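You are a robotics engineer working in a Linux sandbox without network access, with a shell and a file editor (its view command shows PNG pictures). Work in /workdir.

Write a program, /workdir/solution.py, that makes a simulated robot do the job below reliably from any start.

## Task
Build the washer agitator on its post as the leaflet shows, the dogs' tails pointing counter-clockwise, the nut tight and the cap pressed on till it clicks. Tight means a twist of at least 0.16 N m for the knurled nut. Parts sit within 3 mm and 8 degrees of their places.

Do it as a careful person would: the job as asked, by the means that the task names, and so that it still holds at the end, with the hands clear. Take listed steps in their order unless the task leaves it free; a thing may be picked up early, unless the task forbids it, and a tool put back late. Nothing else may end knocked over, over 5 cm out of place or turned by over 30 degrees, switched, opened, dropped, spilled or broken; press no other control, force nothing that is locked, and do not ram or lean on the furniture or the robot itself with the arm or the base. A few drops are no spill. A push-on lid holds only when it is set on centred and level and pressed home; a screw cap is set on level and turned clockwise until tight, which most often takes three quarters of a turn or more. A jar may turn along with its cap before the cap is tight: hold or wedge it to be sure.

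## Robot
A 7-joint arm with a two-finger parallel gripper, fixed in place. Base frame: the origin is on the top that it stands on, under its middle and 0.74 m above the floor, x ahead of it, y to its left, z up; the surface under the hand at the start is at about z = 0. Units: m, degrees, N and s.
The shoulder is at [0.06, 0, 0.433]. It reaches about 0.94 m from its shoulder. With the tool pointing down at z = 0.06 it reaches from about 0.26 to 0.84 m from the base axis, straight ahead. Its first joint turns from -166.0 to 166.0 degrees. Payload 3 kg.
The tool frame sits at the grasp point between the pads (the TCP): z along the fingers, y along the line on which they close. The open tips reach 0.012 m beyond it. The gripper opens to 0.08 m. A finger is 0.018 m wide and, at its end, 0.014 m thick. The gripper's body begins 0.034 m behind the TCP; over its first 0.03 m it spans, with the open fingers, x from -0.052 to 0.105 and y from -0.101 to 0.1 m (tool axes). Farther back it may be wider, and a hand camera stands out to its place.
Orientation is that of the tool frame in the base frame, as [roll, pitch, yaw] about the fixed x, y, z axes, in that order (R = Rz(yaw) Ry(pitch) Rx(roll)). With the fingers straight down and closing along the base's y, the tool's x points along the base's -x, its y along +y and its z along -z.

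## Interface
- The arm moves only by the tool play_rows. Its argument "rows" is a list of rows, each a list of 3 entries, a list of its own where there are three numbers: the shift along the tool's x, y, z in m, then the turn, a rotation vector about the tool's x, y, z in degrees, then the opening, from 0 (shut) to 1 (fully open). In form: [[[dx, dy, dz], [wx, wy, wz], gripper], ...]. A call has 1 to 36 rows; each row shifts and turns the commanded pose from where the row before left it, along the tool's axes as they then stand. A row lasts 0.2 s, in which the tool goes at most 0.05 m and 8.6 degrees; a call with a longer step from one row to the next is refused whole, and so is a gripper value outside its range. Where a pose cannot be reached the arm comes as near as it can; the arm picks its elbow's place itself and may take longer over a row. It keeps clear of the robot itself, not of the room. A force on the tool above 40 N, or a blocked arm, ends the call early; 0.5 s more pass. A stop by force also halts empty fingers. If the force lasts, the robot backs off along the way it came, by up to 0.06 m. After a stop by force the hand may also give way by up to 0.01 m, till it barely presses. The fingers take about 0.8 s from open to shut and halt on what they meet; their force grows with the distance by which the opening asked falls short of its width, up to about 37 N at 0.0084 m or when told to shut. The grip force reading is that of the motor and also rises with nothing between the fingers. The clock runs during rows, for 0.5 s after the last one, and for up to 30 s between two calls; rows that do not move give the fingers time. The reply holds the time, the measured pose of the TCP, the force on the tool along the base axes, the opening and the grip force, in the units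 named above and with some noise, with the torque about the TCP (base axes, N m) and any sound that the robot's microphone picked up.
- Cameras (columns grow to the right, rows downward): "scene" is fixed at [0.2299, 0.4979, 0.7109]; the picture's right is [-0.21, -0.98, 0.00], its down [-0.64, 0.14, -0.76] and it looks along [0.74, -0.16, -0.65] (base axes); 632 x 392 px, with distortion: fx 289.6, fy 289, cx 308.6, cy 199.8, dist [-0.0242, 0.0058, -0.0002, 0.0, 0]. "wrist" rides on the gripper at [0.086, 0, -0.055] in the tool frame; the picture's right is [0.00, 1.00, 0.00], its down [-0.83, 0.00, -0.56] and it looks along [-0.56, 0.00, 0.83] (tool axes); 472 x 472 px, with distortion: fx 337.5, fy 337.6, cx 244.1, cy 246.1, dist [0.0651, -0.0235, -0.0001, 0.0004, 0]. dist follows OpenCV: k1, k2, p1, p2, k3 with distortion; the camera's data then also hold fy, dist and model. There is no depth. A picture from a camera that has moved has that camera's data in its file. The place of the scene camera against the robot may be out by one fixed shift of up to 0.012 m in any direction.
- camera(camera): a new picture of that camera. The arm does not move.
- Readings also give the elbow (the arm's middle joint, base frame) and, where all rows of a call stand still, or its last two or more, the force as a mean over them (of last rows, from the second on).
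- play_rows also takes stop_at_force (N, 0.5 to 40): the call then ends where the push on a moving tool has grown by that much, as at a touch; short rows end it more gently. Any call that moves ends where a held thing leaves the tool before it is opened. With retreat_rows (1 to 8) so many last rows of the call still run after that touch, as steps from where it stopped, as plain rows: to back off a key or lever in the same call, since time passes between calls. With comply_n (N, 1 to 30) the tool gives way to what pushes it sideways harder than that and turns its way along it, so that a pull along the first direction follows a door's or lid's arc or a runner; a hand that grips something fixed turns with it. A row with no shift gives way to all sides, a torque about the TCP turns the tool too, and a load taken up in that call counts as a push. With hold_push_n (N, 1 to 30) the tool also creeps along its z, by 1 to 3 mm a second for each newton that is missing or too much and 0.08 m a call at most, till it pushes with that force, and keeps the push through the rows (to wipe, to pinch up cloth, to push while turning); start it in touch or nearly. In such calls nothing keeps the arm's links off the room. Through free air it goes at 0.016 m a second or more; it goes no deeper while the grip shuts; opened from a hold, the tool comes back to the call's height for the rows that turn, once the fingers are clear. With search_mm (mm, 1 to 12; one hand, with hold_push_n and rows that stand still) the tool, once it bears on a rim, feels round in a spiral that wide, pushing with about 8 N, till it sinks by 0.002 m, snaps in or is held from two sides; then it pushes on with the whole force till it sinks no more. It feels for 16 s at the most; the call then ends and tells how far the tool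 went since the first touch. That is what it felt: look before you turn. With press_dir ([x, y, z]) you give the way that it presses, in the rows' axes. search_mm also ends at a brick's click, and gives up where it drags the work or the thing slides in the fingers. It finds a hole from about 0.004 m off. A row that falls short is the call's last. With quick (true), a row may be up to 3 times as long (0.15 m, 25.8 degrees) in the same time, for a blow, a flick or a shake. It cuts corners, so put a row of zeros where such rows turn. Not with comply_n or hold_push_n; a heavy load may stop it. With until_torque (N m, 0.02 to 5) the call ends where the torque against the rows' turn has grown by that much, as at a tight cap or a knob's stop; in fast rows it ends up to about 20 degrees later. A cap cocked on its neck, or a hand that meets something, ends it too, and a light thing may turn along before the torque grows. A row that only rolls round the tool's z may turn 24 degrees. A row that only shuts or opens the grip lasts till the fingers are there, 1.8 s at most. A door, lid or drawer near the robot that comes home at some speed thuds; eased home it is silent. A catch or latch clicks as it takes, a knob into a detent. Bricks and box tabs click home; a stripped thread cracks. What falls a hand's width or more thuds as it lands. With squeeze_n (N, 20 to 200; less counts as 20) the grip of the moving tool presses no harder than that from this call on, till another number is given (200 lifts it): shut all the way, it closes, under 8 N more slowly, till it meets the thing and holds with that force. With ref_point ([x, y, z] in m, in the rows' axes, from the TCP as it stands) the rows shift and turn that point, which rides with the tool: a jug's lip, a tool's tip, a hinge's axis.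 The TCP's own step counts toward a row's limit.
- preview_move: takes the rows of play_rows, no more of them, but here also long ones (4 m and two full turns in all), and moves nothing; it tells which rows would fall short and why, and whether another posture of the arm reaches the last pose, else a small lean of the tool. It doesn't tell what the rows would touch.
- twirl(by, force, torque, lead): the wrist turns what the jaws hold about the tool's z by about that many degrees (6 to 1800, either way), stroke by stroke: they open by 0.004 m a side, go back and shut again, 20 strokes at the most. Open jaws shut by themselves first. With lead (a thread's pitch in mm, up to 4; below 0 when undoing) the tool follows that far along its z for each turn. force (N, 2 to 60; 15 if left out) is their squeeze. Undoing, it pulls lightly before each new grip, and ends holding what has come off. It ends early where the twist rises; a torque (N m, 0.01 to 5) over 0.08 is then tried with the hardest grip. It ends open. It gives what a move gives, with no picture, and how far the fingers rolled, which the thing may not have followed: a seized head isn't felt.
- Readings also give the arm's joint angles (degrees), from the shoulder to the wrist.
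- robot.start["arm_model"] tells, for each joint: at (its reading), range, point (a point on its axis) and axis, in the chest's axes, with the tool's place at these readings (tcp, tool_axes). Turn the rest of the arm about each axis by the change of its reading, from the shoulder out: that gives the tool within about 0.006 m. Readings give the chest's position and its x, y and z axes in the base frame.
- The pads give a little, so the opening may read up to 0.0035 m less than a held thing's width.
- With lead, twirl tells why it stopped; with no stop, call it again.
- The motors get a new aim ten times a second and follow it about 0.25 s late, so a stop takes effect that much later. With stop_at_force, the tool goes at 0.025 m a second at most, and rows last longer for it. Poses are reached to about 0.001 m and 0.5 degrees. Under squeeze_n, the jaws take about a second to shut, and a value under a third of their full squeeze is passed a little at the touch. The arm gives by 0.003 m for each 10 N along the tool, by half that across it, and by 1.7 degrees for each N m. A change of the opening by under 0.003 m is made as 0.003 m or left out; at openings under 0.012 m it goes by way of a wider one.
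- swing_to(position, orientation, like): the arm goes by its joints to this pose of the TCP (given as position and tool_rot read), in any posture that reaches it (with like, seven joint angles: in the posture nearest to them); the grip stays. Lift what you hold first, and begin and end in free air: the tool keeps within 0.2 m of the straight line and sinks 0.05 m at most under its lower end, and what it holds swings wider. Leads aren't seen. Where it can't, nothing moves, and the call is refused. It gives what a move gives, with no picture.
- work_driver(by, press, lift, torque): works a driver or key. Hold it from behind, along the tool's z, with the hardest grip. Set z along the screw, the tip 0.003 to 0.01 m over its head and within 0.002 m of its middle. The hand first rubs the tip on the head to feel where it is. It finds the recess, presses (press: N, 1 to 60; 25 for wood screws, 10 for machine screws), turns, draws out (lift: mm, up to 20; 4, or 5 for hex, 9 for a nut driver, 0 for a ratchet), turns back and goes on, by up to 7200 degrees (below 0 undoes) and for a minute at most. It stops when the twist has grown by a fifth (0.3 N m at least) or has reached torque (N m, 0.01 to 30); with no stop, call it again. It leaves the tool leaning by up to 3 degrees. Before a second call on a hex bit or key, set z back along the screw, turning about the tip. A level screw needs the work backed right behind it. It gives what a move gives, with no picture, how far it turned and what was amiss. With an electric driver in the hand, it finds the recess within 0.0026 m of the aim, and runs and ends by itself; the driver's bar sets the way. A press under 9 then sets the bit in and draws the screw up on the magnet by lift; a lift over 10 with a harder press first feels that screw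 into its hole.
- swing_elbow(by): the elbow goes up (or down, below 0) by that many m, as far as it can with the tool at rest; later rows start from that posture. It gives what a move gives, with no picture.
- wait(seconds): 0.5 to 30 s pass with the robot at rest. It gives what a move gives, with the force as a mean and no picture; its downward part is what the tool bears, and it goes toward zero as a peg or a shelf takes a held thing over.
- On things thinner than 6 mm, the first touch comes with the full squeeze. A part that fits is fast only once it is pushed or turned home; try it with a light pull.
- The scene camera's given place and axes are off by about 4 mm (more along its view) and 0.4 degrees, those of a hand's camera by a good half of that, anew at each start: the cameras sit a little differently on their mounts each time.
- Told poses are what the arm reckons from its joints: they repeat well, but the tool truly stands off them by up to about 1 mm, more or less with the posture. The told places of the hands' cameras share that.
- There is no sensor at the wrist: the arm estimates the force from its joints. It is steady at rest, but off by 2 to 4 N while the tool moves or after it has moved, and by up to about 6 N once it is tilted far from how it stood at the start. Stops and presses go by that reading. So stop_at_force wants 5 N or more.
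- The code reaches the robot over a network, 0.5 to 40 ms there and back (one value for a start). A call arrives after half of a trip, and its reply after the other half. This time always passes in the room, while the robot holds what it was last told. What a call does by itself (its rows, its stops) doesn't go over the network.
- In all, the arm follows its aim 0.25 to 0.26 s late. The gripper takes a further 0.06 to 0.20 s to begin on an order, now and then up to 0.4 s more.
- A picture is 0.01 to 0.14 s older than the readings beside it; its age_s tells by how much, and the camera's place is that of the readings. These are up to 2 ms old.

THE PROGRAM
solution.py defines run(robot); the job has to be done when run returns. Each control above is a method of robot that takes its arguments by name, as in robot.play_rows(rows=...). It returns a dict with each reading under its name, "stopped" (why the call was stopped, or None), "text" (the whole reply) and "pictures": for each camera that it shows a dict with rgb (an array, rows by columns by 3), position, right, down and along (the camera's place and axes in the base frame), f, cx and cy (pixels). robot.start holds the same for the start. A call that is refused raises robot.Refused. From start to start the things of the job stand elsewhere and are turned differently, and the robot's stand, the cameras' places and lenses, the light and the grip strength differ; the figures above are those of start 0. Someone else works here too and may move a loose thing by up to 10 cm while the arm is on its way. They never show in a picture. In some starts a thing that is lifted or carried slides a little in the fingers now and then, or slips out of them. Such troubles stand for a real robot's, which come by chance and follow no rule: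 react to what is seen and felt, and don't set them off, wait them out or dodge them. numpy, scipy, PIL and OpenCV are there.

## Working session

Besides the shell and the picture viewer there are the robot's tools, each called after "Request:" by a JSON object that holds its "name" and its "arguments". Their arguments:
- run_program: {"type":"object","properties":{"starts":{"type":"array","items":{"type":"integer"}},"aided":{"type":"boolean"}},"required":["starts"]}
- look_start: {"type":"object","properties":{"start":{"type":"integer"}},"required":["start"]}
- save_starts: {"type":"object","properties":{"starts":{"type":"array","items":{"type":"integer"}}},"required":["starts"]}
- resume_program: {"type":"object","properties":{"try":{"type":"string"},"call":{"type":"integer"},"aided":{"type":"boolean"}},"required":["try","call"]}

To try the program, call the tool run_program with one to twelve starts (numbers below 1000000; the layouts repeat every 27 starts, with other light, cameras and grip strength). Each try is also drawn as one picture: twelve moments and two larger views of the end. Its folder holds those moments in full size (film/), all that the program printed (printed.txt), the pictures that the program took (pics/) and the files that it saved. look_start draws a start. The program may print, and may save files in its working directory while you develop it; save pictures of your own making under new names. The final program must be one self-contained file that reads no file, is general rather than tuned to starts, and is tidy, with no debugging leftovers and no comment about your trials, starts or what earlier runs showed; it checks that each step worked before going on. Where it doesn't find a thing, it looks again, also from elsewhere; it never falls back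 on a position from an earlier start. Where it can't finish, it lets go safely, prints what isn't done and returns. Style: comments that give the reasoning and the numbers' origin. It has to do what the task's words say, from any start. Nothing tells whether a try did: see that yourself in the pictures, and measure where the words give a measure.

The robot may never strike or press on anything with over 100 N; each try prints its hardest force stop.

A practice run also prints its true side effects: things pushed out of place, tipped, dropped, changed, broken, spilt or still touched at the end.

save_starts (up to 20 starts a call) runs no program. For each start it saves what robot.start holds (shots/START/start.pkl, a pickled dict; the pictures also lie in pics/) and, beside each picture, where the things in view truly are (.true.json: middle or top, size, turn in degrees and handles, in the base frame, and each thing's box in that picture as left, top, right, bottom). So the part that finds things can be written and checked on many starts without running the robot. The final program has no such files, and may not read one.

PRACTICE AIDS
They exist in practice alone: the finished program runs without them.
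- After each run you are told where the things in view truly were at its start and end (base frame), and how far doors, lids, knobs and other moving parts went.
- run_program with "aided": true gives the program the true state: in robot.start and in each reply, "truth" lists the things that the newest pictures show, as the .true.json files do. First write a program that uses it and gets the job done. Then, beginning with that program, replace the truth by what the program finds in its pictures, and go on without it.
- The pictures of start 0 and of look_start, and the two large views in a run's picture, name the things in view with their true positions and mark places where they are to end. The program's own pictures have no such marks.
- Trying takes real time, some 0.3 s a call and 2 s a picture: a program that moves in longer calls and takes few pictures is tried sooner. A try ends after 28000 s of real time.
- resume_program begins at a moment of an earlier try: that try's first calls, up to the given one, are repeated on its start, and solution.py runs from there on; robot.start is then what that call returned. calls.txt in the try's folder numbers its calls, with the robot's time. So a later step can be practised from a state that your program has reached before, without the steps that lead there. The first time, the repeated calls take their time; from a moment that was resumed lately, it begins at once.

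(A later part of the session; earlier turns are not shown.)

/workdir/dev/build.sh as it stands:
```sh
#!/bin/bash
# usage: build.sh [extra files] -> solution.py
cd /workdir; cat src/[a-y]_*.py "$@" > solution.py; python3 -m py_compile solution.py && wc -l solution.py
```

```bash
cd /workdir && cat src/e_parts.py src/f_bench.py
```

```text
# ---------------------------------------------------------------------------------------------
# The parts. Their sizes were measured from pictures taken from several sides, good to about
# 0.3 mm. A part's frame lies at its foot, on its bore.
# ---------------------------------------------------------------------------------------------

@dataclass(eq=False)
class Kind:
    name: str
    edges: Edges
    solids: tuple  # upright cylinders that make up its bulk: (radius, from z, to z[, x, y])
    looks: tuple  # for score_map
    period: float = 0.0  # the turn after which it looks the same; 0 if it is round
    width: float = 0.0  # between the pads
    finger_floor: float = 0.0  # the fingers must stay above this height over its foot
    seat: float = 0.0  # the height of its foot over the table when it is in its place
    entry: float = 0.0  # the height of its foot at which it meets something that fits closely
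    tilts: tuple = ()  # the hand's tilts (degrees) with which it can be brought to its place, best first
    across: float = 0.0  # for a part that is not round: `width` is along its y axis, and this along its x axis
    middle: tuple = (0, 0, 0)  # halfway between its ends
    roll: int = 0  # for a part that has fallen over: the way (1 or -1) to turn it about its y axis

    @cached_property
    def radius(self):
        return max(radius + np.linalg.norm(middle) for radius, _, _, *middle in self.solids)

    @cached_property
    def height(self):
        return max(solid[2] for solid in self.solids)

    def cylinders(self, pose):
        return [(pose * Pose.upright([*(middle or (0, 0)), 0]), radius, low, high) for radius, low, high, *middle in self.solids]

    def blockers(self, pose):
        """The solids, made a little slimmer and lower so that they don't hide their own edges."""
        return [(frame, radius - 0.0004, low, high - 0.0002) for frame, radius, low, high in self.cylinders(pose)]


@dataclass(eq=False)
class Thing:
    kind: Kind
    pose: Pose

    def cloud(self):
        return np.vstack([frame(cylinder_points(*size)) for frame, *size in self.kind.cylinders(self.pose)])


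POST_TIP = 0.142
PIN = np.array([0.028, 0.0, 0.004])  # the foot of a tall pin in the cam's frame; there are four, a quarter turn apart

BASE = Kind(
    "base", period=90 * DEG,
    edges=lines([(0.085, -0.085), (0.085, 0.085)], 0.004, 18).fourfold() + circle(0.076, 0.009, 48) + circle(0.049, 0.050, 48),
    solids=((0.076, 0, 0.009), (0.049, 0, 0.050), (0.012, 0.050, 0.059), (0.007, 0.059, 0.087), (0.005, 0.087, POST_TIP)),
    looks=(("white", 0.0, 0.045, 0.050, 1), ("not table", 0.065, 0.082, 0.004, 2), ("table", 0.125, 0.150, 0.0, 2)))

# The first three go far down the post. The hand's body is 0.034 m behind the TCP and 0.019 m thick
# to either side, so it passes the 0.005 m post only when tilted by 40 degrees or more.
RING = Kind(
    "bearing ring", width=0.054, seat=0.050, entry=0.059, tilts=(44,),
    edges=circle(0.027, 0.010, 48) + circle(0.0126, 0.010, 24) + circle(0.027, 0, 32, foot=1) + circle(0.0124, 0, 24, foot=-1),
    solids=((0.027, 0, 0.010),),
    looks=(("dark", 0.014, 0.025, 0.010, 3), ("table", 0.034, 0.043, 0.005, 1)))

CAM = Kind(
    "ratchet cam", period=90 * DEG, width=0.023, finger_floor=0.017, seat=0.060, entry=0.087, tilts=(44,),
    edges=circle(0.040, 0.004, 48) + circle(0.0115, 0.034, 24)
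    + (lines([(0.0063, -0.0063), (0.0063, 0.0063)], 0.034, 4)  # the square bore
       + lines([(0.0263, 0.0067), (0.0338, 0.0067), (0.030, 0.020), (0.0263, 0.0067)], 0.004, 4)  # a white arrow
       + circle(0.0024, 0.018, 6, middle=PIN[:2])).fourfold(),
    solids=((0.040, 0, 0.004), (0.0115, 0.004, 0.034), *((0.0024, 0.004, 0.018, *0.028 * level(k * 90 * DEG)[:2]) for k in range(4))),
    looks=(("blue", 0.012, 0.027, 0.004, 1), ("blue", 0.032, 0.038, 0.004, 2), ("not blue", 0.045, 0.053, 0.004, 2),
           ("table", 0.047, 0.057, 0.0, 0.5)))

# A dog's tail points along its y axis and its teeth face its x axis. On the pin at the cam's +x,
# turned like the cam, its tail lies over the white arrow and points counter-clockwise. It is gripped
# end to end, since no finger fits between it and the hub.
DOG_OUTLINE = (circle(0.0064, 0, 14, foot=1, span=(170, 360)) + lines([(0.0064, 0), (0.0064, 0.0085)], 0, 5, foot=1)
               + lines([(0.0060, 0.0113), (0.0068, 0.0138)], 0, 1, foot=1) + lines([(0.0053, 0.0146), (0.0058, 0.0174)], 0, 1, foot=1)
               + lines([(0.0042, 0.0206), (0.0006, 0.0206)], 0, 2, foot=1)
               + lines([(0.0006, 0.0206), (-0.0029, 0.0088), (-0.0061, 0.0020)], 0, 7, foot=1))
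DOG_BORE = circle(0.0028, 0, 16)
DOG = Kind(
    "ratchet dog", period=360 * DEG, width=0.027, across=0.0128, middle=(0.001, 0.0071, 0),
    seat=0.064, entry=0.078, tilts=(45, 35, 22, 10),
    edges=prism(DOG_OUTLINE, DOG_BORE, 0.012, Pose.upright([0, 0, 0])),
    solids=((0.0064, 0, 0.012), (0.0045, 0, 0.012, 0.0018, 0.009), (0.003, 0, 0.012, 0.0025, 0.017)),
    looks=(("yellow", 0.0, 0.006, 0.010, 1), ("table", 0.020, 0.028, 0.005, 1.5)))

KEEPER = Kind(
    "dog keeper", width=0.036, finger_floor=0.003, seat=0.078, entry=0.094, tilts=(44,),
    edges=circle(0.039, 0.003, 48) + circle(0.018, 0.015, 28) + circle(0.0119, 0.015, 28),
    solids=((0.039, 0, 0.003), (0.018, 0.003, 0.015)),
    looks=(("white", 0.021, 0.036, 0.003, 2), ("not white", 0.0, 0.008, 0.015, 1), ("table", 0.044, 0.054, 0.0, 1)))

AUGER = Kind(
    "spiral auger", width=0.054, finger_floor=0.060, seat=0.050, entry=0.069, tilts=(35, 20, 48, 0),
    edges=circle(0.0051, 0.0755, 24) + circle(0.0212, 0.082, 24) + circle(0.0238, 0.0811, 24)
    + circle(0.0267, 0.0758, 24, foot=1) + circle(0.0454, 0.051, 40),
    solids=((0.060, 0, 0.030), (0.046, 0.030, 0.050), (0.027, 0.050, 0.075)),
    looks=(("white", 0.008, 0.042, 0.065, 2), ("not table", 0.0, 0.045, 0.060, 2), ("table", 0.072, 0.085, 0.035, 1)))

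# The nut ends 6 mm deep in the auger's recess, so it is gripped by its upper half; it is turned
# about the tool's z, so the hand must be upright.
NUT = Kind(
    "knurled nut", width=0.027, finger_floor=0.008, seat=0.127, entry=POST_TIP, tilts=(0,),
    edges=circle(0.0135, 0.020, 32) + circle(0.0066, 0.020, 20) + circle(0.0039, 0.020, 14) + circle(0.0135, 0, 24, foot=1),
    solids=((0.0135, 0, 0.020),),
    looks=(("dark", 0.007, 0.012, 0.016, 2), ("table", 0.022, 0.030, 0.010, 2)))

CAP = Kind(
    "cap", width=0.055, finger_floor=0.004, seat=0.126, entry=0.132, tilts=(0, 20, 35, 48),
    edges=circle(0.0275, 0, 48, foot=1) + wall(0.0275, 0.004, 0.018)
    + rounding(0.0237, 0.0222, 0.0038, 0.0038, (2, 52)) + rounding(0, 0.0269, 0.0236, 0.0064, (62, 86)),
    solids=((0.0275, 0, 0.0235), (0.015, 0.0235, 0.031)),
    looks=(("blue", 0.0, 0.025, 0.025, 2), ("not blue", 0.035, 0.042, 0.016, 2), ("table", 0.042, 0.052, 0.010, 0.5)))


def dog_on_side(way, droop):
    """A dog rolled about its length by a quarter turn; its tail then sinks to the table by `droop`."""
    rest = Pose(np.array([-0.006 * way, 0, 0.0064]), turn([0, way * 90 * DEG, 0]) @ turn(UP * droop))
    head = wall(0.0064, 0.002, 0.010)
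    tip = Edges(np.array([(0.0024 - 0.0018 * way, 0.0206, z) for z in np.linspace(0.001, 0.011, 6)]), np.tile(UP, (6, 1)), np.zeros((6, 3)))
    return replace(DOG, edges=prism(DOG_OUTLINE, DOG_BORE, 0.012, rest) + (head[head.points[:, 1] < 0] + tip).placed(rest),
                   solids=((0.005, 0, 0.012), (0.005, 0, 0.004, 0, 0.015)), middle=(0, 0.0071, 0), roll=-way)


# The small parts may land on any face after a fall. Both ends of the nut are alike.
NUT_ON_SIDE = Pose(np.array([-0.010, 0, 0.0135]), turn([0, 90 * DEG, 0]))
FALLEN = (
    dog_on_side(1, 2 * DEG), dog_on_side(-1, 20 * DEG),
    replace(DOG, edges=prism(DOG_OUTLINE, DOG_BORE, 0.012, Pose(UP * 0.012, turn([0, np.pi, 0]))),
            solids=((0.0064, 0, 0.012), (0.003, 0, 0.012, -0.0025, 0.017)), middle=(-0.001, 0.0071, 0), roll=-1),
    replace(NUT, edges=prism(circle(0.0135, 0, 32, foot=1), circle(0.0066, 0, 20), 0.020, NUT_ON_SIDE) + wall(0.0135, 0.002, 0.018).placed(NUT_ON_SIDE),
            solids=((0.010, 0, 0.026),), period=180 * DEG, across=0.020, finger_floor=0.003, roll=1))

STEPS = (RING, CAM, DOG, DOG, DOG, DOG, KEEPER, AUGER, NUT, CAP)  # the leaflet's order


# ---------------------------------------------------------------------------------------------
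# The bench: where the base, the leaflet and the parts are
# ---------------------------------------------------------------------------------------------

TINY = 1e-5  # a range for what is not to be fitted
GOOD_MATCH = 0.35  # a right pose matches over half of the edges in sight, a wrong one mostly under a quarter
SURE_MATCH = 0.6
HEADINGS = np.arange(0, 360, 15) * DEG


def table_map(pictures, name, places):
    """For places on the table, the largest share of a colour class in any picture."""
    return np.max([picture.sample(picture.usable * picture.classes[name], places) for picture in pictures], axis=0)


class Bench:
    """What has been seen on the table. The arm's Room is kept in step with it."""

    def __init__(self, arm):
        self.arm = arm
        self.base = None
        self.loose = []  # parts that lie on the table
        self.stack = []  # parts that are in their places
        self.survey_pictures = []
        self.leaflet = None  # the middle of its foot, with x pointing toward the wall
        self.let_downs = []  # (kind, place) where a closer look did not show what the survey had

    def put(self, thing, pose=None):
        thing.pose = pose or thing.pose
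        self.arm.room.clouds[thing] = thing.cloud()

    def forget(self, thing):
        self.arm.room.clouds.pop(thing, None)
        if thing in self.loose:
            self.loose.remove(thing)

    def lying_about(self, kind):
        return [thing for thing in self.loose if thing.kind.name == kind.name]

    def over_base(self, place):
        return level_distance(place, self.base.pose.p) < 0.05

    def ground(self, places):
        """The height of what lies under these places: the table, the base's plate, or a wide face of the stack."""
        base = self.base.pose
        x, y, _ = np.moveaxis(base.inverse()(places), -1, 0)
        height = base.p[2] + 0.004 * (np.maximum(np.abs(x), np.abs(y)) < 0.085)
        for thing in (self.base, *self.stack):
            for frame, radius, _, top in thing.kind.cylinders(thing.pose):
                if radius > 0.02:
                    height = np.maximum(height, np.where(np.hypot(x, y) < radius, frame.p[2] + top, -1))
        return height

    def go(self, poses, costs=None):
        """Goes to the best of these poses."""
        arm = self.arm
        costs = np.zeros(len(poses)) if costs is None else costs
        approach = arm.choose([Approach([pose], cost) for pose, cost in zip(poses, costs)], FULL_OPENING)
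        if approach is None:
            raise Trouble("the arm has no clear pose to look from")
        arm.travel(approach)
        return approach

    def look_at(self, place, distance, tilts=(34, 20, 5, 55), facing=None, target=None):
        """A picture with the place in its middle, at the first of these tilts if that is easy. At 34 degrees the
        camera looks straight down. `facing` rates the headings. Views past things in front of the target are avoided."""
        poses, costs, others = [], [], self.arm.room.points([target])
        for heading, tilt in itertools.product(HEADINGS, tilts):
            camera = Pose(np.zeros(3), hand_axes(heading, tilt * DEG)) * self.arm.mount
            eye = place - distance * camera.R[:, 2]
            poses.append(Pose(eye - camera.p, hand_axes(heading, tilt * DEG)))
            hidden = target and ramp(-distance_to_line(others, eye, place + UP * 0.012), -target.kind.radius - 0.01, 0)
            costs.append(abs(tilts[0] - tilt) / 30 + 5 * (hidden or 0) + (facing(heading) if facing else 0))
        self.go(poses, costs)
        return self.arm.look()

    def look_at_base(self, side, tilt, height=0.05):
        """A picture of the base, with the hand's camera side turned by `side` from the arm's own direction."""
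        base = self.base.pose.p
        wanted = self.arm.kinematics.azimuth(base) + side * DEG
        return self.look_at(base + UP * height, 0.23, (tilt,), lambda heading: 4 * wrap(heading - wanted) ** 2)

    def look_around(self, place):
        """Six pictures from high over a place. Only the last joint turns, so the arm stays off the wall."""
        arm = self.arm
        toward_robot = arm.kinematics.azimuth(place) + np.pi
        hub = self.go([Pose(place * [1, 1, 0] + UP * 0.40, hand_axes(toward_robot, 0))])
        arm.hub = (hub.poses[0], hub.joints)
        pictures = []
        for roll in np.linspace(105, -195, 6) * DEG:
            arm.swing(Pose(hub.poses[0].p, hand_axes(toward_robot - roll, 0)), np.append(hub.joints[:6], roll))
            pictures.append(arm.look())
        return pictures

    def survey(self):
        self.find_base()
        self.find_leaflet()
        self.find_parts()
        self.calibrate()
        self.find_parts()

    def survey_again(self, kind):
        """New pictures of the table; from more places if they don't show a part of this kind."""
        self.survey_pictures = self.look_around(self.base.pose.p)
        self.find_parts()
        for side in (180, 135, 225, 90, 270):
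            if self.lying_about(kind):
                return
            with suppress(Trouble):  # a place that can't be looked at is left out
                place = self.base.pose.p + 0.28 * level(self.leaflet.yaw + side * DEG)
                self.survey_pictures.append(self.look_at(place, 0.36))
                self.find_parts()

    def find_base(self):
        arm, start = self.arm, self.arm.robot.start["pictures"]
        pictures = [Picture(start["scene"]), Picture(start["wrist"], arm.mount, arm.told_mount, arm.opening)]
        tried = []
        for _ in range(4):
            places, score = score_map(pictures, BASE.looks, (0.3, 0), 0.75)
            reach = np.linalg.norm(places - arm.kinematics.shoulder * [1, 1, 0], axis=-1)
            score *= (reach > 0.25) & (reach < 0.7) & (places[..., 0] > 0)
            for place in tried:
                score *= np.linalg.norm(places - place, axis=-1) > 0.08
            peaks = [place for value, place in best_places(places, score, 1, 0.1) if value > 0.1]
            tried.append(peaks[0] if peaks else arm.pose.p * [1, 1, 0])
            self.survey_pictures = self.look_around(tried[-1])
            pictures += self.survey_pictures
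            for _, place in best_places(*score_map(self.survey_pictures, BASE.looks, tried[-1], 0.1), 1, 0.1):
                pose, match = max((locate(picture, BASE, Pose.upright(place), (0.012, 0.012, 0.002, TINY, TINY, 46 * DEG))
                                   for picture in self.survey_pictures[::2]), key=lambda found: found[1])
                if match > 0.4:
                    self.base = Thing(BASE, pose.at_height(0))
                    self.put(self.base)
                    return
        raise Trouble("the base was not found")

    def find_leaflet(self):
        """The leaflet's foot is a straight border, 0.42 m long, between the table and white paper. It
        stands about square to the base's plate and faces it; it leans back toward the wall."""
        base, room, cell = self.base.pose, self.arm.room, 0.005
        best = (0.0, None, None)
        for side, skew in itertools.product(range(4), np.arange(-15, 16, 3) * DEG):
            frame = Pose.upright(base.p, base.yaw + side * 90 * DEG + skew)
            places = frame(table_grid((0.45, 0), 0.45, cell))
            white, table = (table_map(self.survey_pictures, name, places) for name in ("white", "table"))
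            paper, front = (cv2.blur(image, (5, round(0.42 / cell)), borderType=cv2.BORDER_CONSTANT)
                            for image in (white * (1 - table), table))
            score = np.pad(paper[:, 6:] * front[:, :-6], ((0, 0), (3, 3)))
            top = np.unravel_index(np.argmax(score), score.shape)
            if score[top] > best[0]:
                best = (score[top], Pose(places[top], frame.R), level(base.yaw + side * 90 * DEG))
        score, foot, away = best
        if score < 0.25:
            raise Trouble("the leaflet was not found")
        room.clouds["leaflet"] = foot(sheet_points((-0.005, -0.225, 0), (0.193, 0, 0.270), (0, 0.45, 0), 0.012))
        # The strip along the wall holds other things, such as a box of detergent.
        room.walls = [(foot.p + 0.27 * away, -away, np.inf), (foot.p + 0.09 * away, -away, 0.2)]
        room.floor, self.leaflet = 0.0, foot

    def find_parts(self):
        """The best places in the survey's pictures for the parts that are not yet in their places."""
        kin, base = self.arm.kinematics, self.base.pose
        for thing in list(self.loose):
            self.forget(thing)
        candidates, wanted = [], list(STEPS[len(self.stack):])
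        for kind in dict.fromkeys(wanted):
            places, score = score_map(self.survey_pictures, kind.looks, base.p, 0.58, self.ground)
            score *= np.linalg.norm(places - kin.shoulder * [1, 1, 0], axis=-1) < 0.95
            # Only a small part that has fallen can lie on the base, and only a dog's colour is not the base's own.
            score *= np.where(places[..., 2] > 0.003, {DOG: 0.8, NUT: 0.25}.get(kind, 0), 1)
            for dog in (thing for thing in self.stack if thing.kind is DOG):
                score *= np.linalg.norm(places - dog.pose(DOG.middle), axis=-1) > 0.014
            behind, beside, _ = np.moveaxis(self.leaflet.inverse()(places), -1, 0)
            score *= behind < np.where(np.abs(beside) < 0.22, 0.0, 0.08)  # the leaflet has pictures of the parts
            for other, place in self.let_downs:
                score *= 1 - 0.5 * (other.name == kind.name) * (np.linalg.norm(places - place, axis=-1) < 0.02)
            candidates += [(value, kind, place) for value, place in best_places(places, score, wanted.count(kind) + 2, 0.03)]
        for value, kind, place in sorted(candidates, key=lambda candidate: -candidate[0]):
            taken = any(level_distance(place, thing.pose.p) < 0.6 * (kind.radius + thing.kind.radius) for thing in self.loose)
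            if value > 0.1 and kind in wanted and not taken:
                wanted.remove(kind)
                self.loose.append(Thing(kind, Pose.upright(place)))
                self.put(self.loose[-1])

    def measure(self, thing, picture, postures):
        """Finds a loose thing near where it was last seen, and in which of these postures. Tells whether it is there."""
        others = [other for other in (self.base, *self.stack, *self.loose) if other is not thing and other.kind.height > 0.03]
        best = 0.0
        for _, place in best_places(*score_map([picture], thing.kind.looks, thing.pose.p, 0.025, self.ground), 1, 0.03):
            frame = Pose.upright([*place[:2], self.ground(place)])
            for kind in postures:
                # Shade moves the colour's centre of a large part. A dog's lies short of its middle.
                spread, twist = (0.007, 25 * DEG) if kind.period else (0.025, TINY)
                for yaw in np.arange(0, kind.period + TINY - twist / 2, 45 * DEG):
                    guess = frame * Pose.upright([0, 0, 0], yaw) * Pose.upright(-0.7 * np.array(kind.middle))
                    pose, match = locate(picture, kind, guess, (spread, spread, TINY, TINY, TINY, twist), others, frame)
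                    if match > max(best, GOOD_MATCH):
                        thing.kind, best = kind, match
                        self.put(thing, pose)
        return best > 0

    def inspect(self, part):
        """Looks at a loose part from above, and measures it and its neighbours. Whether a small part has
        fallen over shows surely only from close by and from its side."""
        postures = [kind for kind in dict.fromkeys(STEPS + FALLEN) if kind.name == part.kind.name]
        picture = self.look_at(part.pose.p + UP * part.kind.height / 2, 0.26, target=part)
        found = self.measure(part, picture, postures)
        for thing in self.loose:
            if thing is not part and level_distance(thing.pose.p, part.pose.p) < 0.13:
                self.measure(thing, picture, [thing.kind])
        if found and len(postures) > 1:
            picture = self.look_at(part.pose(part.kind.middle), 0.16, (0, 15, 34, 50),
                                   lambda heading: 2 * abs(np.sin(heading - part.pose.yaw)) * bool(part.kind.period), part)
            found = self.measure(part, picture, postures)
        if not found:
            self.let_downs.append((part.kind, part.pose.p))
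            raise Trouble(f"the {part.kind.name} is not where it was")

    def find_on_post(self, kind):
        """A part that has slipped out of the fingers may sit on the post, in its place or higher up.
        Its height is the one at which two pictures from opposite sides agree. Gives it, or None."""
        base, others = self.base.pose, [self.base, *self.stack]
        first, second = (self.look_at_base(side, 0, kind.seat + kind.height) for side in (-90, 90))
        found, best = None, SURE_MATCH - 0.1
        for height in np.arange(kind.seat, kind.entry + 0.01, 0.003):
            pose, match = locate(first, kind, base.raised(height), (0.007, 0.007, TINY, TINY, TINY, kind.period / 2 + TINY), others)
            pose, again = locate(second, kind, pose, (0.001, 0.001, 0.002, 6 * DEG, 6 * DEG, 3 * DEG if kind.period else TINY), others)
            colour = score_map([first, second], kind.looks[:1], pose.p, 0.002, lambda _: pose.p[2])[1].max()
            if min(match, again) > best and colour > 0.1:
                found, best = Thing(kind, pose), min(match, again)
        return found

    def free_spots(self, part):
        """Places on the table with room round them, at an easy distance for the arm; the best first."""
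        cell, kin = 0.01, self.arm.kinematics
        places = table_grid(self.base.pose.p, 0.45, cell)
        bare = table_map(self.survey_pictures, "table", places) > 0.6
        to_edge = cv2.distanceTransform(bare.astype(np.uint8), cv2.DIST_L2, 5) * cell
        to_others = cKDTree(self.arm.room.points([part])[:, :2]).query(places[..., :2])[0]
        reach = np.linalg.norm(places - kin.shoulder * [1, 1, 0], axis=-1)
        score = (1 + np.minimum(to_others, 0.13) - 0.3 * np.maximum(np.abs(reach - 0.56) - 0.1, 0)
                 - 0.03 * np.linalg.norm(places - part.pose.p, axis=-1))
        score *= (to_edge > part.kind.radius + 0.02) & (to_others > part.kind.radius + 0.03)
        spots = []
        while len(spots) < 4 and score.max() > 0:
            spots.append(places[np.unravel_index(np.argmax(score), score.shape)] + UP * self.base.pose.p[2])
            score *= np.linalg.norm(places - spots[-1], axis=-1) > 0.07
        return spots

    def calibrate(self):
        """The camera sits a few millimetres off its told place. The base, whose sizes are known, is seen
        from near and far and from several sides; that fixes both the camera's place and the base's."""
        arm, base = self.arm, self.base.pose
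        pictures = self.survey_pictures + [self.look_at_base(*view) for view in ((-90, 44), (180, 44), (180, 0), (90, 44))]

        def poses_for(x):
            mount = arm.mount * Pose(x[:3], turn(x[3:6]))
            return [(picture.tool * mount, Pose.upright(base.p + x[6:9], base.yaw + x[9])) for picture in pictures]

        sigmas = [0.003, 0.003, 0.005] + [0.4 * DEG] * 3 + [0.005, 0.005, 0.001, 2 * DEG]
        x, match = fit_edges(pictures, BASE.edges, BASE.blockers, poses_for, sigmas, reaches=(12, 8, 5, 3, 2, 2))
        if match < 0.45:
            raise Trouble("the base's outline does not fit its pictures")
        for picture, (camera, _) in zip(pictures, poses_for(x)):
            picture.camera = camera
        self.put(self.base, poses_for(x)[0][1])
        arm.room.clouds["plate"] = self.base.pose(sheet_points((-0.085, -0.085, 0.005), (0.17, 0, 0), (0, 0.17, 0), 0.006))
        arm.mount = arm.mount * Pose(x[:3], turn(x[3:6]))
```

```bash
cd /workdir && cat src/g_job.py
```

```text
# ---------------------------------------------------------------------------------------------
# The hand: gripping, carrying and letting go
# ---------------------------------------------------------------------------------------------

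STAND_OFF = 0.07  # this far back along the fingers, a part lies in the middle of the hand camera's picture
TOUCH = 6  # N; the force reading is off by up to 4 N in a move


def backed(pose, by=STAND_OFF):
    return pose.shifted(-by * pose.R[:, 2])


@dataclass
class Grip:
    """A way to hold a part: the tool's pose in the part's frame, the width between the pads, and the
    opening with which the fingers come down round the part."""
    tool: Pose
    width: float
    room: float
    cost: float = 0.0

    def approach(self, pose):
        return Approach([backed(pose * self.tool), pose * self.tool], self.cost, label=self)


def finger_depth(tilt):
    """How far the fingers' lowest corner lies under the TCP."""
    return 0.009 * abs(np.sin(tilt)) + 0.012 * np.cos(tilt)


def grip_on(kind, heading, tilt, cost=0.0, short=0.0):
    """A grip with the fingers' lowest corner 2 mm over what lies under them, `short` of the part's middle."""
    middle, width = np.array(kind.middle), kind.width
    if kind.across and abs(np.cos(heading)) < 0.9:
        middle, width = middle / 2, kind.across  # gripped askew, the part turns square to the pads
    elif kind in (RING, CAM, KEEPER):
        short = max(short, 0.002)  # the hand's body then passes the post with more room
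    place = middle - short * level(heading) + UP * (kind.finger_floor + 0.002 + finger_depth(tilt))
    return Grip(Pose(place, hand_axes(heading, tilt)), width, min(kind.width + 0.018, FULL_OPENING), cost)


def all_grips(kind):
    """The grips that serve to move a part about on the table."""
    headings = [(heading, 0) for heading in HEADINGS]
    if kind.across:
        headings = [(side + skew * DEG, abs(skew) / 10) for side in (0, np.pi) for skew in (0, -12, 12)]
        headings += [(side + skew * DEG, abs(skew) / 20) for side in (-np.pi / 2, np.pi / 2) for skew in range(-45, 46, 15)]
    grips = [grip_on(kind, heading, tilt * DEG, cost) for heading, cost in headings for tilt in (0, 20, 35, 48)]
    # The arm reaches farthest with the hand tilted by 41 degrees; the pads then reach 15 mm beyond the TCP.
    return grips + [grip_on(kind, heading, 41 * DEG, cost + 1, short=0.008) for heading, cost in headings]


def cramped(grip):
    """The grip made higher and narrower, for a part that lies close to other things."""
    return replace(grip, tool=grip.tool.raised(0.003), room=grip.room - 0.010)


def righting_grips(kind):
    """Grips from which the hand can tilt by 70 degrees, so as to roll a fallen part over its edge. On the table
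    the hand's body allows tilts up to 48 degrees, and the camera those down to -30."""
    return [grip_on(kind, heading, (45 if np.cos(heading) * kind.roll > 0 else -25) * DEG) for heading in (0, np.pi)]


class Hand:
    def __init__(self, arm, bench):
        self.arm, self.bench = arm, bench
        self.part = None  # the part between the fingers
        self.held = None  # its pose in the tool frame
        self.gripped = None  # the same, as it was when the fingers had shut
        self.failed = []  # tool poses at which a grip came to nothing

    @property
    def holding(self):
        return self.part is not None and self.arm.grip_force > 10 and self.arm.opening > 0.005

    @property
    def foot(self):
        """The held part's pose, from the arm's readings."""
        return self.arm.pose * self.held

    def tool_for(self, pose):
        """The tool's pose that puts the held part at this pose; a round part may keep its turn."""
        if not self.part.kind.period:
            pose = Pose.upright(pose.p, (self.arm.aim * self.held).yaw)
        return pose * self.held.inverse()

    def plan_pick(self, part, grips, pose=None, skip=()):
        def has_failed(tool):
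            return any(np.linalg.norm(tool.p - other.p) < 0.01 and np.linalg.norm(turn_vector(tool.R @ other.R.T)) < 20 * DEG
                       for other in self.failed)

        approaches = [grip.approach(pose or part.pose) for grip in grips]
        approaches = [approach for approach in approaches if not has_failed(approach.poses[-1])]
        return self.arm.choose(approaches, grips[0].room, [part, *skip]) if approaches else None

    def check_place(self, part):
        """Measures a loose part from close by; it may have been moved since it was last seen."""
        kind = part.kind
        ranges = (0.004, 0.004, TINY, TINY, TINY, 12 * DEG if kind.period else TINY)
        pose, match = locate(self.arm.look(), kind, part.pose, ranges, [self.bench.base])
        if match < GOOD_MATCH:
            raise Trouble(f"the {kind.name} is not where it was")
        self.bench.put(part, pose)

    def grasp(self, part, approach):
        arm, kind, grip = self.arm, part.kind, approach.label
        arm.set_opening(grip.room)
        arm.travel(approach)
        self.check_place(part)
        self.failed.append(part.pose * grip.tool)
        arm.move(backed(part.pose * grip.tool), backed(part.pose * grip.tool, 0.035), step=0.015)
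        arm.move(part.pose * grip.tool, step=0.005, stop_at_force=8)
        self.check_place(part)
        held = arm.pose.inverse() * part.pose
        arm.set_opening(0.0)
        if abs(arm.opening - grip.width) > 0.005:
            raise Trouble(f"the fingers did not close on the {kind.name}")
        self.failed.pop()
        self.bench.forget(part)
        self.part, self.held, self.gripped = part, held, held
        arm.load = kind.cylinders(held)

    def pick(self, part, approach):
        arm = self.arm
        self.grasp(part, approach)
        self.lift_off_post()
        arm.move(arm.aim.raised(0.012), backed(arm.aim.raised(0.012), 0.04), step=0.012)
        self.measure(across=0.0025, twist=50 * DEG if approach.label.width < part.kind.width else 8 * DEG)

    def lift_off_post(self):
        if self.bench.over_base(self.foot.p):
            self.arm.move(self.arm.aim.raised(max(POST_TIP + 0.005 - self.foot.p[2], 0)), step=0.005, stop_at_force=12)

    def measure(self, picture=None, across=0.0005, twist=4 * DEG):
        """Finds the part in the hand again: it may have slid along the pads or turned on them, and the
        shutting fingers shift it `across` and `twist` it. Tells whether it could be made out."""
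        picture = picture or self.arm.look()
        kind, tool = self.part.kind, picture.tool
        if not self.holding:
            raise Trouble(f"the {kind.name} has slipped out of the fingers")
        frame, twist = Pose.upright(tool.p, heading_and_tilt(tool.R)[0]), twist if kind.period else TINY
        guess, best = tool * self.held, 0.0
        # A wide search finds some match anywhere, so it has to be clearly better than the narrow one.
        for slide, pitch, least in ((0.004, 6 * DEG, GOOD_MATCH), (0.012, 25 * DEG, SURE_MATCH)):
            if best < SURE_MATCH:
                pose, match = locate(picture, kind, guess, (slide, across, slide, 1 * DEG, pitch, twist),
                                     [self.bench.base, *self.bench.stack], frame)
                if match > max(least, best + 0.2):
                    self.held, best = tool.inverse() * pose, match
        self.part.pose, self.arm.load = tool * self.held, kind.cylinders(self.held)
        return best > 0

    def check_grip(self):
        """The fingers and the hand's body have only a few millimetres to spare at the post."""
        slid = self.gripped * self.held.inverse()
        if np.linalg.norm(slid.p[[0, 2]]) > 0.004 or abs(turn_vector(slid.R)[1]) > 7 * DEG:
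            raise Trouble(f"the {self.part.kind.name} has slid in the fingers")

    def lower(self, pose):
        """Lowers the held part to a little under this pose, or until it touches something."""
        self.arm.play(between(self.arm.aim, self.tool_for(pose.raised(-0.002)), 0.004), stop_at_force=TOUCH)

    def let_go(self):
        arm = self.arm
        if arm.asked_opening == 0:
            arm.set_opening(min(arm.opening + 0.010, FULL_OPENING))
        arm.load, self.part = (), None
        arm.move(backed(arm.aim), step=0.012)
        arm.set_opening(FULL_OPENING)

    def put_down(self, poses):
        """Sets the held part on the table, at the best of these poses."""
        arm, bench, part = self.arm, self.bench, self.part
        tools = [pose * self.held.inverse() for pose in poses]
        approach = arm.choose([Approach([tool.raised(0.04), tool, backed(tool)], label=pose)
                               for tool, pose in zip(tools, poses)], arm.opening + 0.012)
        if approach is None:
            raise Trouble(f"there is no way to set the {part.kind.name} down")
        arm.travel(approach)
        self.measure()
        self.lower(approach.label)
        if not self.holding:
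            raise Trouble(f"the {part.kind.name} has slipped out of the fingers")
        bench.loose.append(part)
        bench.put(part, approach.label)
        self.let_go()

    def relocate(self, part, final_grips):
        """Moves a part to a free place, turned so that it can be taken with one of the final grips."""
        kind = part.kind
        pick = self.plan_pick(part, all_grips(kind)) or self.plan_pick(part, [cramped(grip) for grip in all_grips(kind)])
        if pick is None:
            raise Trouble(f"there is no way to grip the {kind.name}")
        options = []
        for spot in self.bench.free_spots(part):
            for yaw in HEADINGS[::2]:
                pose = Pose.upright(spot, yaw)
                down = self.plan_pick(part, [pick.label], pose)
                again = down and (self.plan_pick(part, final_grips, pose) if kind.across else down)
                if again:
                    options.append((down.cost + again.cost, pose))
            if options:
                self.pick(part, pick)
                self.put_down([pose for _, pose in sorted(options, key=lambda option: option[0])[:2]])
                return
        raise Trouble(f"there is no free place for the {kind.name}")

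    def take(self, part, grips):
        """Picks a part up with one of these grips; or, if none of them can reach it, moves it to where one can.
        Tells whether it is in the hand."""
        approach = self.plan_pick(part, grips)
        if approach is None:
            self.relocate(part, grips)
        else:
            self.pick(part, approach)
        return approach is not None

    def roll_over(self):
        """Sets the held part down rolled by 70 degrees about its y axis; it tips the rest of the way by itself."""
        tilt = heading_and_tilt(self.arm.aim.R)[1]
        tilt -= np.sign(tilt) * 70 * DEG
        self.put_down([Pose(spot + UP * (finger_depth(tilt) + 0.003), hand_axes(heading, tilt)) * self.held
                       for spot in self.bench.free_spots(self.part) for heading in HEADINGS[::2]])


# ---------------------------------------------------------------------------------------------
# The job
# ---------------------------------------------------------------------------------------------

NUT_TWIST = 0.28  # N m; 0.16 is asked for, and the arm's reading of it may be off by 0.1
NUT_PITCH = 1.25  # mm, as for an M8 thread
NUT_TRAVEL = 0.0075  # from where the nut meets the thread down to the auger


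class Job:
    def __init__(self, robot):
        self.arm = Arm(robot)
        self.bench = Bench(self.arm)
        self.hand = Hand(self.arm, self.bench)

    def run(self):
        arm, bench = self.arm, self.bench
        try:
            bench.survey()
            while len(bench.stack) < len(STEPS):
                self.install(STEPS[len(bench.stack)])
            print("The agitator is built.")
        except Trouble as trouble:
            print(f"Stopped, because {trouble}. Not done: {', '.join(kind.name for kind in STEPS[len(bench.stack):])}.")
            with suppress(Trouble):
                self.empty_hand()
        with suppress(Trouble):
            arm.move(arm.aim.raised(0.05))

    def install(self, kind):
        """Puts one part in its place. After any trouble the hand is emptied and the part is sought anew."""
        for attempt in range(8):
            self.arm.variety = 0.5 * attempt
            try:
                part = None
                if attempt:
                    self.empty_hand()
                    part = self.resume_on_post(kind)
                    if part is None:
                        self.bench.survey_again(kind)
                if part is None:
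                    part = self.fetch(kind)
                    self.set_on(self.carry_to_post())
                self.bench.forget(part)
                self.bench.stack.append(part)
                self.bench.put(part)
                return
            except Trouble as trouble:
                print(f"{kind.name}: {trouble}")
        raise Trouble(f"the {kind.name} could not be put in its place")

    def empty_hand(self):
        """Sets down what the hand still holds, and draws it clear."""
        bench, hand = self.bench, self.hand
        if hand.holding:
            with suppress(Trouble):
                hand.lift_off_post()
            if not bench.over_base(hand.foot.p) or hand.foot.p[2] > POST_TIP:  # what is fast on the post stays there
                hand.put_down([Pose.upright(spot, yaw) for spot in bench.free_spots(hand.part) for yaw in HEADINGS[::2]])
                return
        with suppress(Trouble):  # the way back may lie beyond the arm's reach
            hand.let_go()
        self.arm.set_opening(FULL_OPENING)

    def resume_on_post(self, kind):
        """Finishes the setting of a part that was left on the post, and gives it; or None if there is none."""
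        bench, hand = self.bench, self.hand
        part = None if kind is DOG else bench.find_on_post(kind)
        if part is None or (self.is_in_place(part) and kind is not NUT):  # a nut's tightness doesn't show
            return part
        approach = hand.plan_pick(part, self.setting_grips(kind), skip=[bench.base, *bench.stack])
        if approach is None:
            raise Trouble(f"there is no way to grip the {kind.name} on the post")
        hand.grasp(part, approach)
        self.set_on(self.nearest_seat(part))
        return part

    # Places

    def seats(self, kind):
        """The poses that a part of this kind may end in."""
        bench = self.bench
        if kind is DOG:
            pins = [self.support(DOG).pose * Pose.upright([0, 0, 0], k * 90 * DEG) * Pose.upright(PIN) for k in range(4)]
            return [pin for pin in pins if all(level_distance(pin.p, thing.pose.p) > 0.01 for thing in bench.stack)]
        yaws = np.arange(4) * 90 * DEG if kind is CAM else HEADINGS
        return [bench.base.pose * Pose.upright(UP * kind.seat, yaw) for yaw in yaws]

    def nearest_seat(self, part):
        return min(self.seats(part.kind), key=lambda seat: level_distance(seat.p, part.pose.p) + 0.001 * abs(wrap(seat.yaw - part.pose.yaw)))

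    def is_in_place(self, part):
        """The task allows 3 mm and 8 degrees; a part that is caught on something is 6 mm or more off."""
        off = self.nearest_seat(part).inverse() * part.pose
        return (np.hypot(*off.p[:2]) < 0.0028 and abs(off.p[2]) < 0.003 and off.lean < 5 * DEG
                and (not part.kind.period or abs(off.yaw) < 6 * DEG))

    def support(self, kind):
        """What a part of this kind is lined up with."""
        return self.bench.stack[STEPS.index(CAM)] if kind is DOG else self.bench.base

    def plan_setting(self, kind, tool):
        """The best way to bring a part, with the tool at this pose in its frame, down onto one of its seats."""
        bench, approaches = self.bench, []
        for seat in self.seats(kind):
            approaches.append(Approach([seat.at_height(POST_TIP + 0.012) * tool, seat * tool, backed(seat * tool)], label=seat))
        return self.arm.choose(approaches, kind.width + 0.008, skip=[bench.base, *bench.stack])

    def setting_grips(self, kind):
        """The grips with which a part of this kind can be brought to its place. Grips that lie a period
        apart need the same moves there. A dog is gripped with the camera toward the post."""
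        period, grips = kind.period or 15 * DEG, []
        for rank, tilt in enumerate(np.radians(kind.tilts)):
            for heading in [np.pi] if kind is DOG else HEADINGS[:round(period / (15 * DEG))]:
                plan = self.plan_setting(kind, grip_on(kind, heading, tilt).tool)
                if plan:
                    grips += [grip_on(kind, heading + k * period, tilt, 0.3 * rank + plan.cost)
                              for k in range(round(2 * np.pi / period))]
        return grips

    def fetch(self, kind):
        """Gives a part of this kind, which is then in the hand, gripped so that it can be set in its place."""
        arm, bench, hand = self.arm, self.bench, self.hand
        if not bench.lying_about(kind):
            raise Trouble(f"no {kind.name} is to be seen")
        part = min(bench.lying_about(kind),
                   key=lambda thing: level_distance(thing.pose.p, bench.base.pose.p) + arm.variety * arm.chance.random() / 4)
        for _ in range(8):  # moving it aside and righting it take up to five rounds
            bench.inspect(part)
            if part.kind.roll:
                if hand.take(part, righting_grips(part.kind)):
                    hand.roll_over()
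            elif hand.take(part, self.setting_grips(kind)):
                return part
        raise Trouble(f"the {kind.name} can't be gripped the right way")

    def carry_to_post(self):
        """Brings the held part over its seat, which it gives."""
        hand, kind = self.hand, self.hand.part.kind
        hand.check_grip()
        approach = self.plan_setting(kind, hand.held.inverse())
        if approach is None:
            raise Trouble(f"there is no way to bring the {kind.name} to its place")
        self.arm.travel(approach)
        return approach.label

    # Setting

    def hover(self, place, seat, height):
        """Brings the part in line with its seat, with its foot at this height. The part and its support are
        then measured in one picture, so that the camera's and the arm's own errors drop out. `place` is
        the seat in the support's frame. Gives the seat as it is seen from here."""
        arm, bench, hand = self.arm, self.bench, self.hand
        goal, support = hand.tool_for(seat.at_height(height)), self.support(hand.part.kind)
        arm.move(arm.aim.at_height(max(arm.aim.p[2], goal.p[2])), goal, step=0.005, stop_at_force=TOUCH + 2)
        picture = arm.look()
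        if not hand.measure(picture) and height > POST_TIP + 0.005:  # lower down, the post may hide a dog
            raise Trouble(f"the {hand.part.kind.name} can't be made out in the hand")
        hand.check_grip()
        others = [thing for thing in (bench.base, *bench.stack, hand.part) if thing is not support]
        pose, match = locate(picture, support.kind, support.pose, (0.003, 0.003, 0.001, TINY, TINY, 6 * DEG), others)
        if match > GOOD_MATCH + 0.1:
            seat = pose * place
        arm.move(hand.tool_for(seat.at_height(height)))
        return seat

    def feel_in(self, push):
        """Lets the part, which bears on a rim, feel round for the way in and go down it."""
        arm = self.arm
        arm.play([arm.aim] * 4, hold_push_n=push, search_mm=2.5, press_dir=(arm.aim.R.T @ -UP).tolist())

    def set_on(self, seat):
        """Lowers the held part to its seat, fixes it there, lets go and looks whether it has stayed."""
        arm, bench, hand = self.arm, self.bench, self.hand
        part, kind = hand.part, hand.part.kind
        place = self.support(kind).pose.inverse() * seat
        if hand.foot.p[2] > POST_TIP + 0.005:
            seat = self.hover(place, seat, hand.foot.p[2])
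        for attempt in range(3):
            if attempt or hand.foot.p[2] > kind.entry:
                seat = self.hover(place, seat, kind.entry + 0.004)
            if {NUT: self.screw_on, CAP: self.press_on}.get(kind, self.slide_on)(seat, attempt):
                break
        else:
            raise Trouble(f"the {kind.name} does not go down to its place")
        hand.let_go()
        others = [bench.base, *bench.stack]
        if kind is DOG:
            ranges = (0.004, 0.004, TINY, TINY, TINY, 20 * DEG)
            picture = bench.look_at(seat(DOG.middle), 0.19, facing=lambda heading: 0.3 * wrap(heading - heading_and_tilt(arm.aim.R)[0]) ** 2)
        else:
            ranges, picture = (0.001, 0.001, 0.008, TINY, TINY, 6 * DEG if kind.period else TINY), arm.look()
        part.pose, match = locate(picture, kind, seat, ranges, others)
        if match < GOOD_MATCH or not self.is_in_place(part):
            raise Trouble(f"the {kind.name} has not stayed in its place")

    def is_down(self, seat):
        """Whatever a part can catch on lies 6 mm or more over its seat, and beside its pin a dog is 8 mm off."""
        foot = self.hand.foot.p
        return foot[2] < seat.p[2] + 0.0025 and level_distance(foot, seat.p) < 0.003

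    def slide_on(self, seat, attempt):
        """The cam's square bore has 3 degrees of play, so a retry turns the part by about that much."""
        self.hand.lower(seat * Pose.upright([0, 0, 0], (0, 2.5, -2.5)[attempt] * DEG))
        if not self.is_down(seat):
            self.feel_in(10)
        self.hand.measure()
        return self.is_down(seat)

    def press_on(self, seat, attempt):
        self.arm.sounds = ""
        self.hand.lower(seat)
        self.feel_in(30 if attempt else 25)
        self.hand.measure()
        return self.is_down(seat) and ("snap" in self.arm.sounds or "click" in self.arm.sounds)

    def screw_on(self, seat, attempt):
        arm, hand = self.arm, self.hand
        hand.lower(seat.raised(NUT_TRAVEL))
        if not self.is_down(seat.raised(NUT_TRAVEL)):
            self.feel_in(10)
        hand.measure()
        if not self.is_down(seat.raised(NUT_TRAVEL)):
            return False
        for _ in range(6):  # a call gives two to three of the six turns
            stopped = arm.call("twirl", by=1800, force=20, torque=NUT_TWIST, lead=NUT_PITCH)
            arm.aim, arm.asked_opening = arm.pose, arm.opening
            if stopped and self.nut_is_tight():
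                return True
        raise Trouble("the nut does not get tight")

    def nut_is_tight(self):
        """The twist is read at rest, where the reading is steady. The arm gives by 1.7 degrees for each
        N m and the pads by more, so a step of 0.8 degrees adds about 0.15 N m to a nut that holds."""
        arm = self.arm
        arm.set_opening(0.0)
        slack, tight = arm.reply["ft_torque"][2], False
        for _ in range(8):
            if not tight:
                arm.play([arm.aim * Pose.upright([0, 0, 0], 0.8 * DEG)] * 3)
                tight = abs(arm.reply["ft_torque"][2] - slack) > NUT_TWIST
        arm.set_opening(NUT.width + 0.012)
        return tight


def run(robot):
    Job(robot).run()
```

View /workdir/start0/pics/000_scene.png

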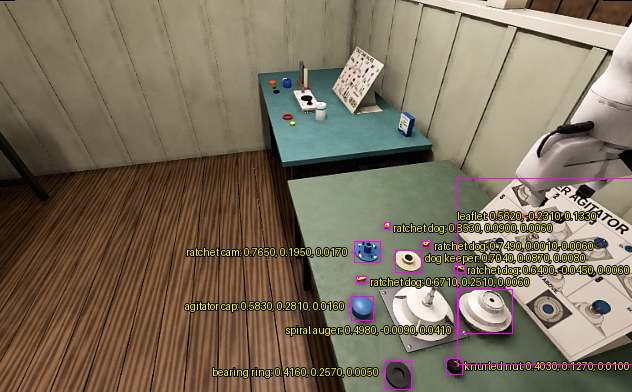

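```bash
cd /workdir && cat dev/rec.py dev/ed.py dev/sh.py dev/nt.sh dev/tk.py; ls runs | tail -5; ls runs/025*; ls dev
```

```text
# ---- development wrapper: records every reply ----
import pickle, time, traceback, os
np.set_printoptions(precision=4,suppress=True,linewidth=170)
LOG=[]
def note(*a):
    LOG.append(' '.join(str(x) for x in a))
def mm(v,d=1): return '['+' '.join(f'{x*1000:.{d}f}' for x in v)+']'
STD=('t','stops so far','position','tool_rot','wrist_force','ft_torque','opening','grasp_force','joint angles','elbow','chest position','chest axes','mean force',"joints allow a turn about the tool's z of")
class Recorder:
    def __init__(self,robot):
        self._r=robot; self.start=robot.start; self.Refused=robot.Refused; self.log=[('start',{},robot.start)]
    def __getattr__(self,name):
        def call(**kw):
            try: r=getattr(self._r,name)(**kw)
            except self._r.Refused as e:
                self.log.append((name,kw,str(e))); note('REFUSED',name,e); raise
            self.log.append((name,kw,r))
            if name!='camera':
                extra=' | '.join(l for l in r['text'].split('\n') if l.split(':')[0] not in STD)
                note(f"  #{len(self.log)-1} {name[:5]} {len(kw.get('rows',[]))}",{k:v for k,v in kw.items() if k not in('rows','position','orientation','like','press_dir')} or '',
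                     f"t{r.get('t')} p{mm(r['position'])} F{r['wrist_force']} o{r['opening']*1000:.1f} g{r['grasp_force']}", np.round(r['joint angles']).astype(int).tolist() if name=='swing_to' else '',extra.replace('the force on the tool changed by as much as was asked; the commanded pose now lies on the row\'s line, as far along as the tool got','TOUCH')[:400])
            return r
        return call
_locate=locate
SHOTS=[]; FITS=[]
import sys
_look=Arm.look
def _l(self):
    p=_look(self); p.k=len(REC.log)-1; return p
Arm.look=_l
def locate(picture,kind,guess,ranges,others=(),frame=None):
    pose,match=_locate(picture,kind,guess,ranges,others,frame)
    f=frame or guess
    note(f" L{len(SHOTS)} #{len(REC.log)-1} {kind.name[-6:]} m{match:.2f} p{mm(pose.p)} yaw{pose.yaw/DEG:.1f} lean{pose.lean/DEG:.1f} d{mm((pose.p-guess.p)@f.R)} r{(turn_vector(pose.R@guess.R.T)@f.R/DEG).round(1)}")
    sh=in_sight(picture,pose,kind.edges,[b for t in others for b in t.kind.blockers(t.pose)]+kind.blockers(pose))
    tp=lambda q: None if q is None else (q.p,q.R)
    FITS.append(dict(k=getattr(picture,'k',None),camera=tp(picture.camera),usable=np.packbits(picture.usable>0.5),tool=tp(picture.tool),kind=kind.name,guess=tp(guess),ranges=ranges,others=[(t.kind.name,tp(t.pose)) for t in others],frame=tp(frame),pose=tp(pose),match=match,who=sys._getframe(1).f_code.co_name))
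    im=cv2.resize(picture.rgb.astype(np.uint8),None,fx=2,fy=2,interpolation=cv2.INTER_CUBIC)
    if len(sh.points):
        px,n=pixels_and_normals(picture,pose,sh); off,w=nearest_edges(picture,px,n,2)
        for p,o,ww in zip(px,off,w):
            cv2.circle(im,tuple(np.round(((p+0.5)*2-0.5)*4).astype(int).tolist()),6,(0,255,0) if (abs(o)<1 and ww>0.1) else (255,0,0),-1,cv2.LINE_AA,2)
        c=(px.max(0)+px.min(0)); h=int(max(60,(px.max(0)-px.min(0)).max()*1.25))
        im=cv2.getRectSubPix(im,(2*h,2*h),(float(c[0]),float(c[1])))
    im=cv2.resize(im,(400,400),interpolation=cv2.INTER_AREA); cv2.putText(im,f'L{len(SHOTS)} #{len(REC.log)-1} {match:.2f}',(4,18),0,0.6,(255,0,255),2)
    SHOTS.append(cv2.imencode('.jpg',im[:,:,::-1],[1,92])[1])
    return pose,match
def traced(cls,name):
    f=getattr(cls,name)
    def g(self,*a,**k):
        note(f'{name}',*[getattr(x,'name',None) or getattr(getattr(x,'kind',None),'name','') for x in a])
        try: return f(self,*a,**k)
        except Trouble as e:
            note(f'TROUBLE in {name}: {e}'); raise
    setattr(cls,name,g)
for _c in (Job,Hand,Bench):
  for _n in ('install','inspect','pick','set_on','screw_on','relocate','empty_hand','press_on','put_down','survey_again','resume_on_post','roll_over'):
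    if hasattr(_c,_n): traced(_c,_n)
_fp=Bench.find_parts
def _f(self,*a):
    _fp(self,*a); note('  parts',*[f'{t.kind.name[-4:]}{mm(t.pose.p[:2],0)}' for t in self.loose])
Bench.find_parts=_f
_pk=Hand.grasp
def _p(self,part,ap,*a):
    h,t=heading_and_tilt((part.pose*ap.label.tool).R); note(f'  grip cost {ap.cost:.1f} heading {h/DEG:.0f} tilt {t/DEG:.0f}'); return _pk(self,part,ap,*a)
Hand.grasp=_p
def print(*a,_print=print): note('PRINT',*a); _print(*a)
_run=run
def run(robot):
    r=Recorder(robot); globals()['REC']=r; t=time.time()
    try: _run(r)
    except Exception: __import__('builtins').print(traceback.format_exc()[-200:]); note('\n'.join(l for l in traceback.format_exc().split('\n') if not l.startswith('    ') and ' in g' not in l))
    finally:
        print=__import__('builtins').print
        if not os.environ.get('REPLAY'): pickle.dump(r.log,open('log.pkl','wb'))
        pickle.dump(SHOTS,open('shots.pkl','wb')); pickle.dump(FITS,open('fits.pkl','wb')); open('notes.txt','w').write('\n'.join(LOG)+'\n')
        print('calls',len(r.log),'real',round(time.time()-t),'cpu',round(time.process_time()))
def sub(f,a,b):
    f='/workdir/src/'+f; s=open(f).read(); assert s.count(a)==1,(f,a,s.count(a)); open(f,'w').write(s.replace(a,b))
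def cut(f,a,b,new):
    f='/workdir/src/'+f; s=open(f).read(); i=s.index(a); j=s.index(b,i) if b else len(s); open(f,'w').write(s[:i]+new+s[j:])
A,B,C,D,P,F,G='a_head.py b_arm.py c_picture.py d_fit.py e_parts.py f_bench.py g_job.py'.split()
import sys,glob,pickle,cv2
from cv0 import mont
d=sys.argv[1] if '/' in sys.argv[1] else sorted(glob.glob(f'/workdir/runs/{sys.argv[1]}*'))[-1]; S=pickle.load(open(d+'/shots.pkl','rb'))
ks=[]
for a in sys.argv[2:]:
    ks+=list(range(int(a.split('-')[0]),int(a.split('-')[1])+1)) if '-' in a else [int(a)]
ims=[cv2.imdecode(S[k],1)[:,:,::-1] for k in ks if k<len(S)]
if len(ims)>8: ims=[cv2.resize(i,(300,300),interpolation=cv2.INTER_AREA) for i in ims]
mont(ims,min(len(ims),4 if len(ims)<=8 else 5),'/workdir/tmp/m.png')
#!/bin/bash
# nt.sh RUN pattern before after
grep -n -m${5:-1} -B$3 -A$4 "$2" /workdir/runs/$1/notes.txt | sed 's/^[0-9]*[-:]//; s/the commanded pose is now the measured one//; s/stop_at_force/stop/; s/ lean0.0//; s/ r\[ *-\?0\. \+-\?0\. \+-\?0\. *\]//' | cut -c1-${6:-170}
import pickle,sys
L=pickle.load(open(f'/workdir/runs/{sys.argv[1]}/log.pkl','rb'))
last=set()
for k,(n,kw,r) in enumerate(L):
    if isinstance(r,dict) and n=='camera' and (len(sys.argv)<4 or int(sys.argv[3])<=k<=int(sys.argv[4])):
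        for t in r.get('truth',[]):
            if sys.argv[2] in t['name']:
                key=(tuple(round(c/0.003) for c in t['centre']),round(t['tilt']/4))
                if key not in last: last.add(key); print(k,t['centre'],t['yaw'],t['tilt'],end=' | ')
print()
025_start13
025_start2
025_start3
025_start5
025_start7
runs/025_start12:
calls.txt
film
film.png
fits.pkl
log.pkl
notes.txt
pics
printed.txt
shots.pkl
solution.py

runs/025_start13:
calls.txt
film
film.png
fits.pkl
log.pkl
notes.txt
pics
printed.txt
shots.pkl
solution.py

runs/025_start2:
calls.txt
film
film.png
fits.pkl
log.pkl
notes.txt
pics
printed.txt
shots.pkl
solution.py

runs/025_start3:
calls.txt
film
film.png
fits.pkl
log.pkl
notes.txt
pics
printed.txt
shots.pkl
solution.py

runs/025_start5:
calls.txt
film
film.png
fits.pkl
log.pkl
notes.txt
pics
printed.txt
shots.pkl
solution.py

runs/025_start7:
calls.txt
film
film.png
fits.pkl
log.pkl
notes.txt
pics
printed.txt
shots.pkl
solution.py
build.sh
cv0.py
e1.py
e2.py
e3.py
e4.py
e5.py
e6.py
e7.py
e8.py
e9.py
ed.py
ev.py
ev2.py
jj.py
lib0.py
mod.py
nt.sh
p1.py
rec.py
rp.py
sh.py
t1.py
t10.py
t11.py
t12.py
t13.py
t14.py
t15.py
t16.py
t17.py
t18.py
t19.py
t2.py
t20.py
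t21.py
t22.py
t3.py
t4.py
t5.py
t6.py
t7.py
t8.py
t9.py
th.py
tk.py
tr.py
```

```bash
cd /workdir && cp -r src tmp/src_v5 && dev/build.sh dev/rec.py
```

```text
1730 solution.py
```

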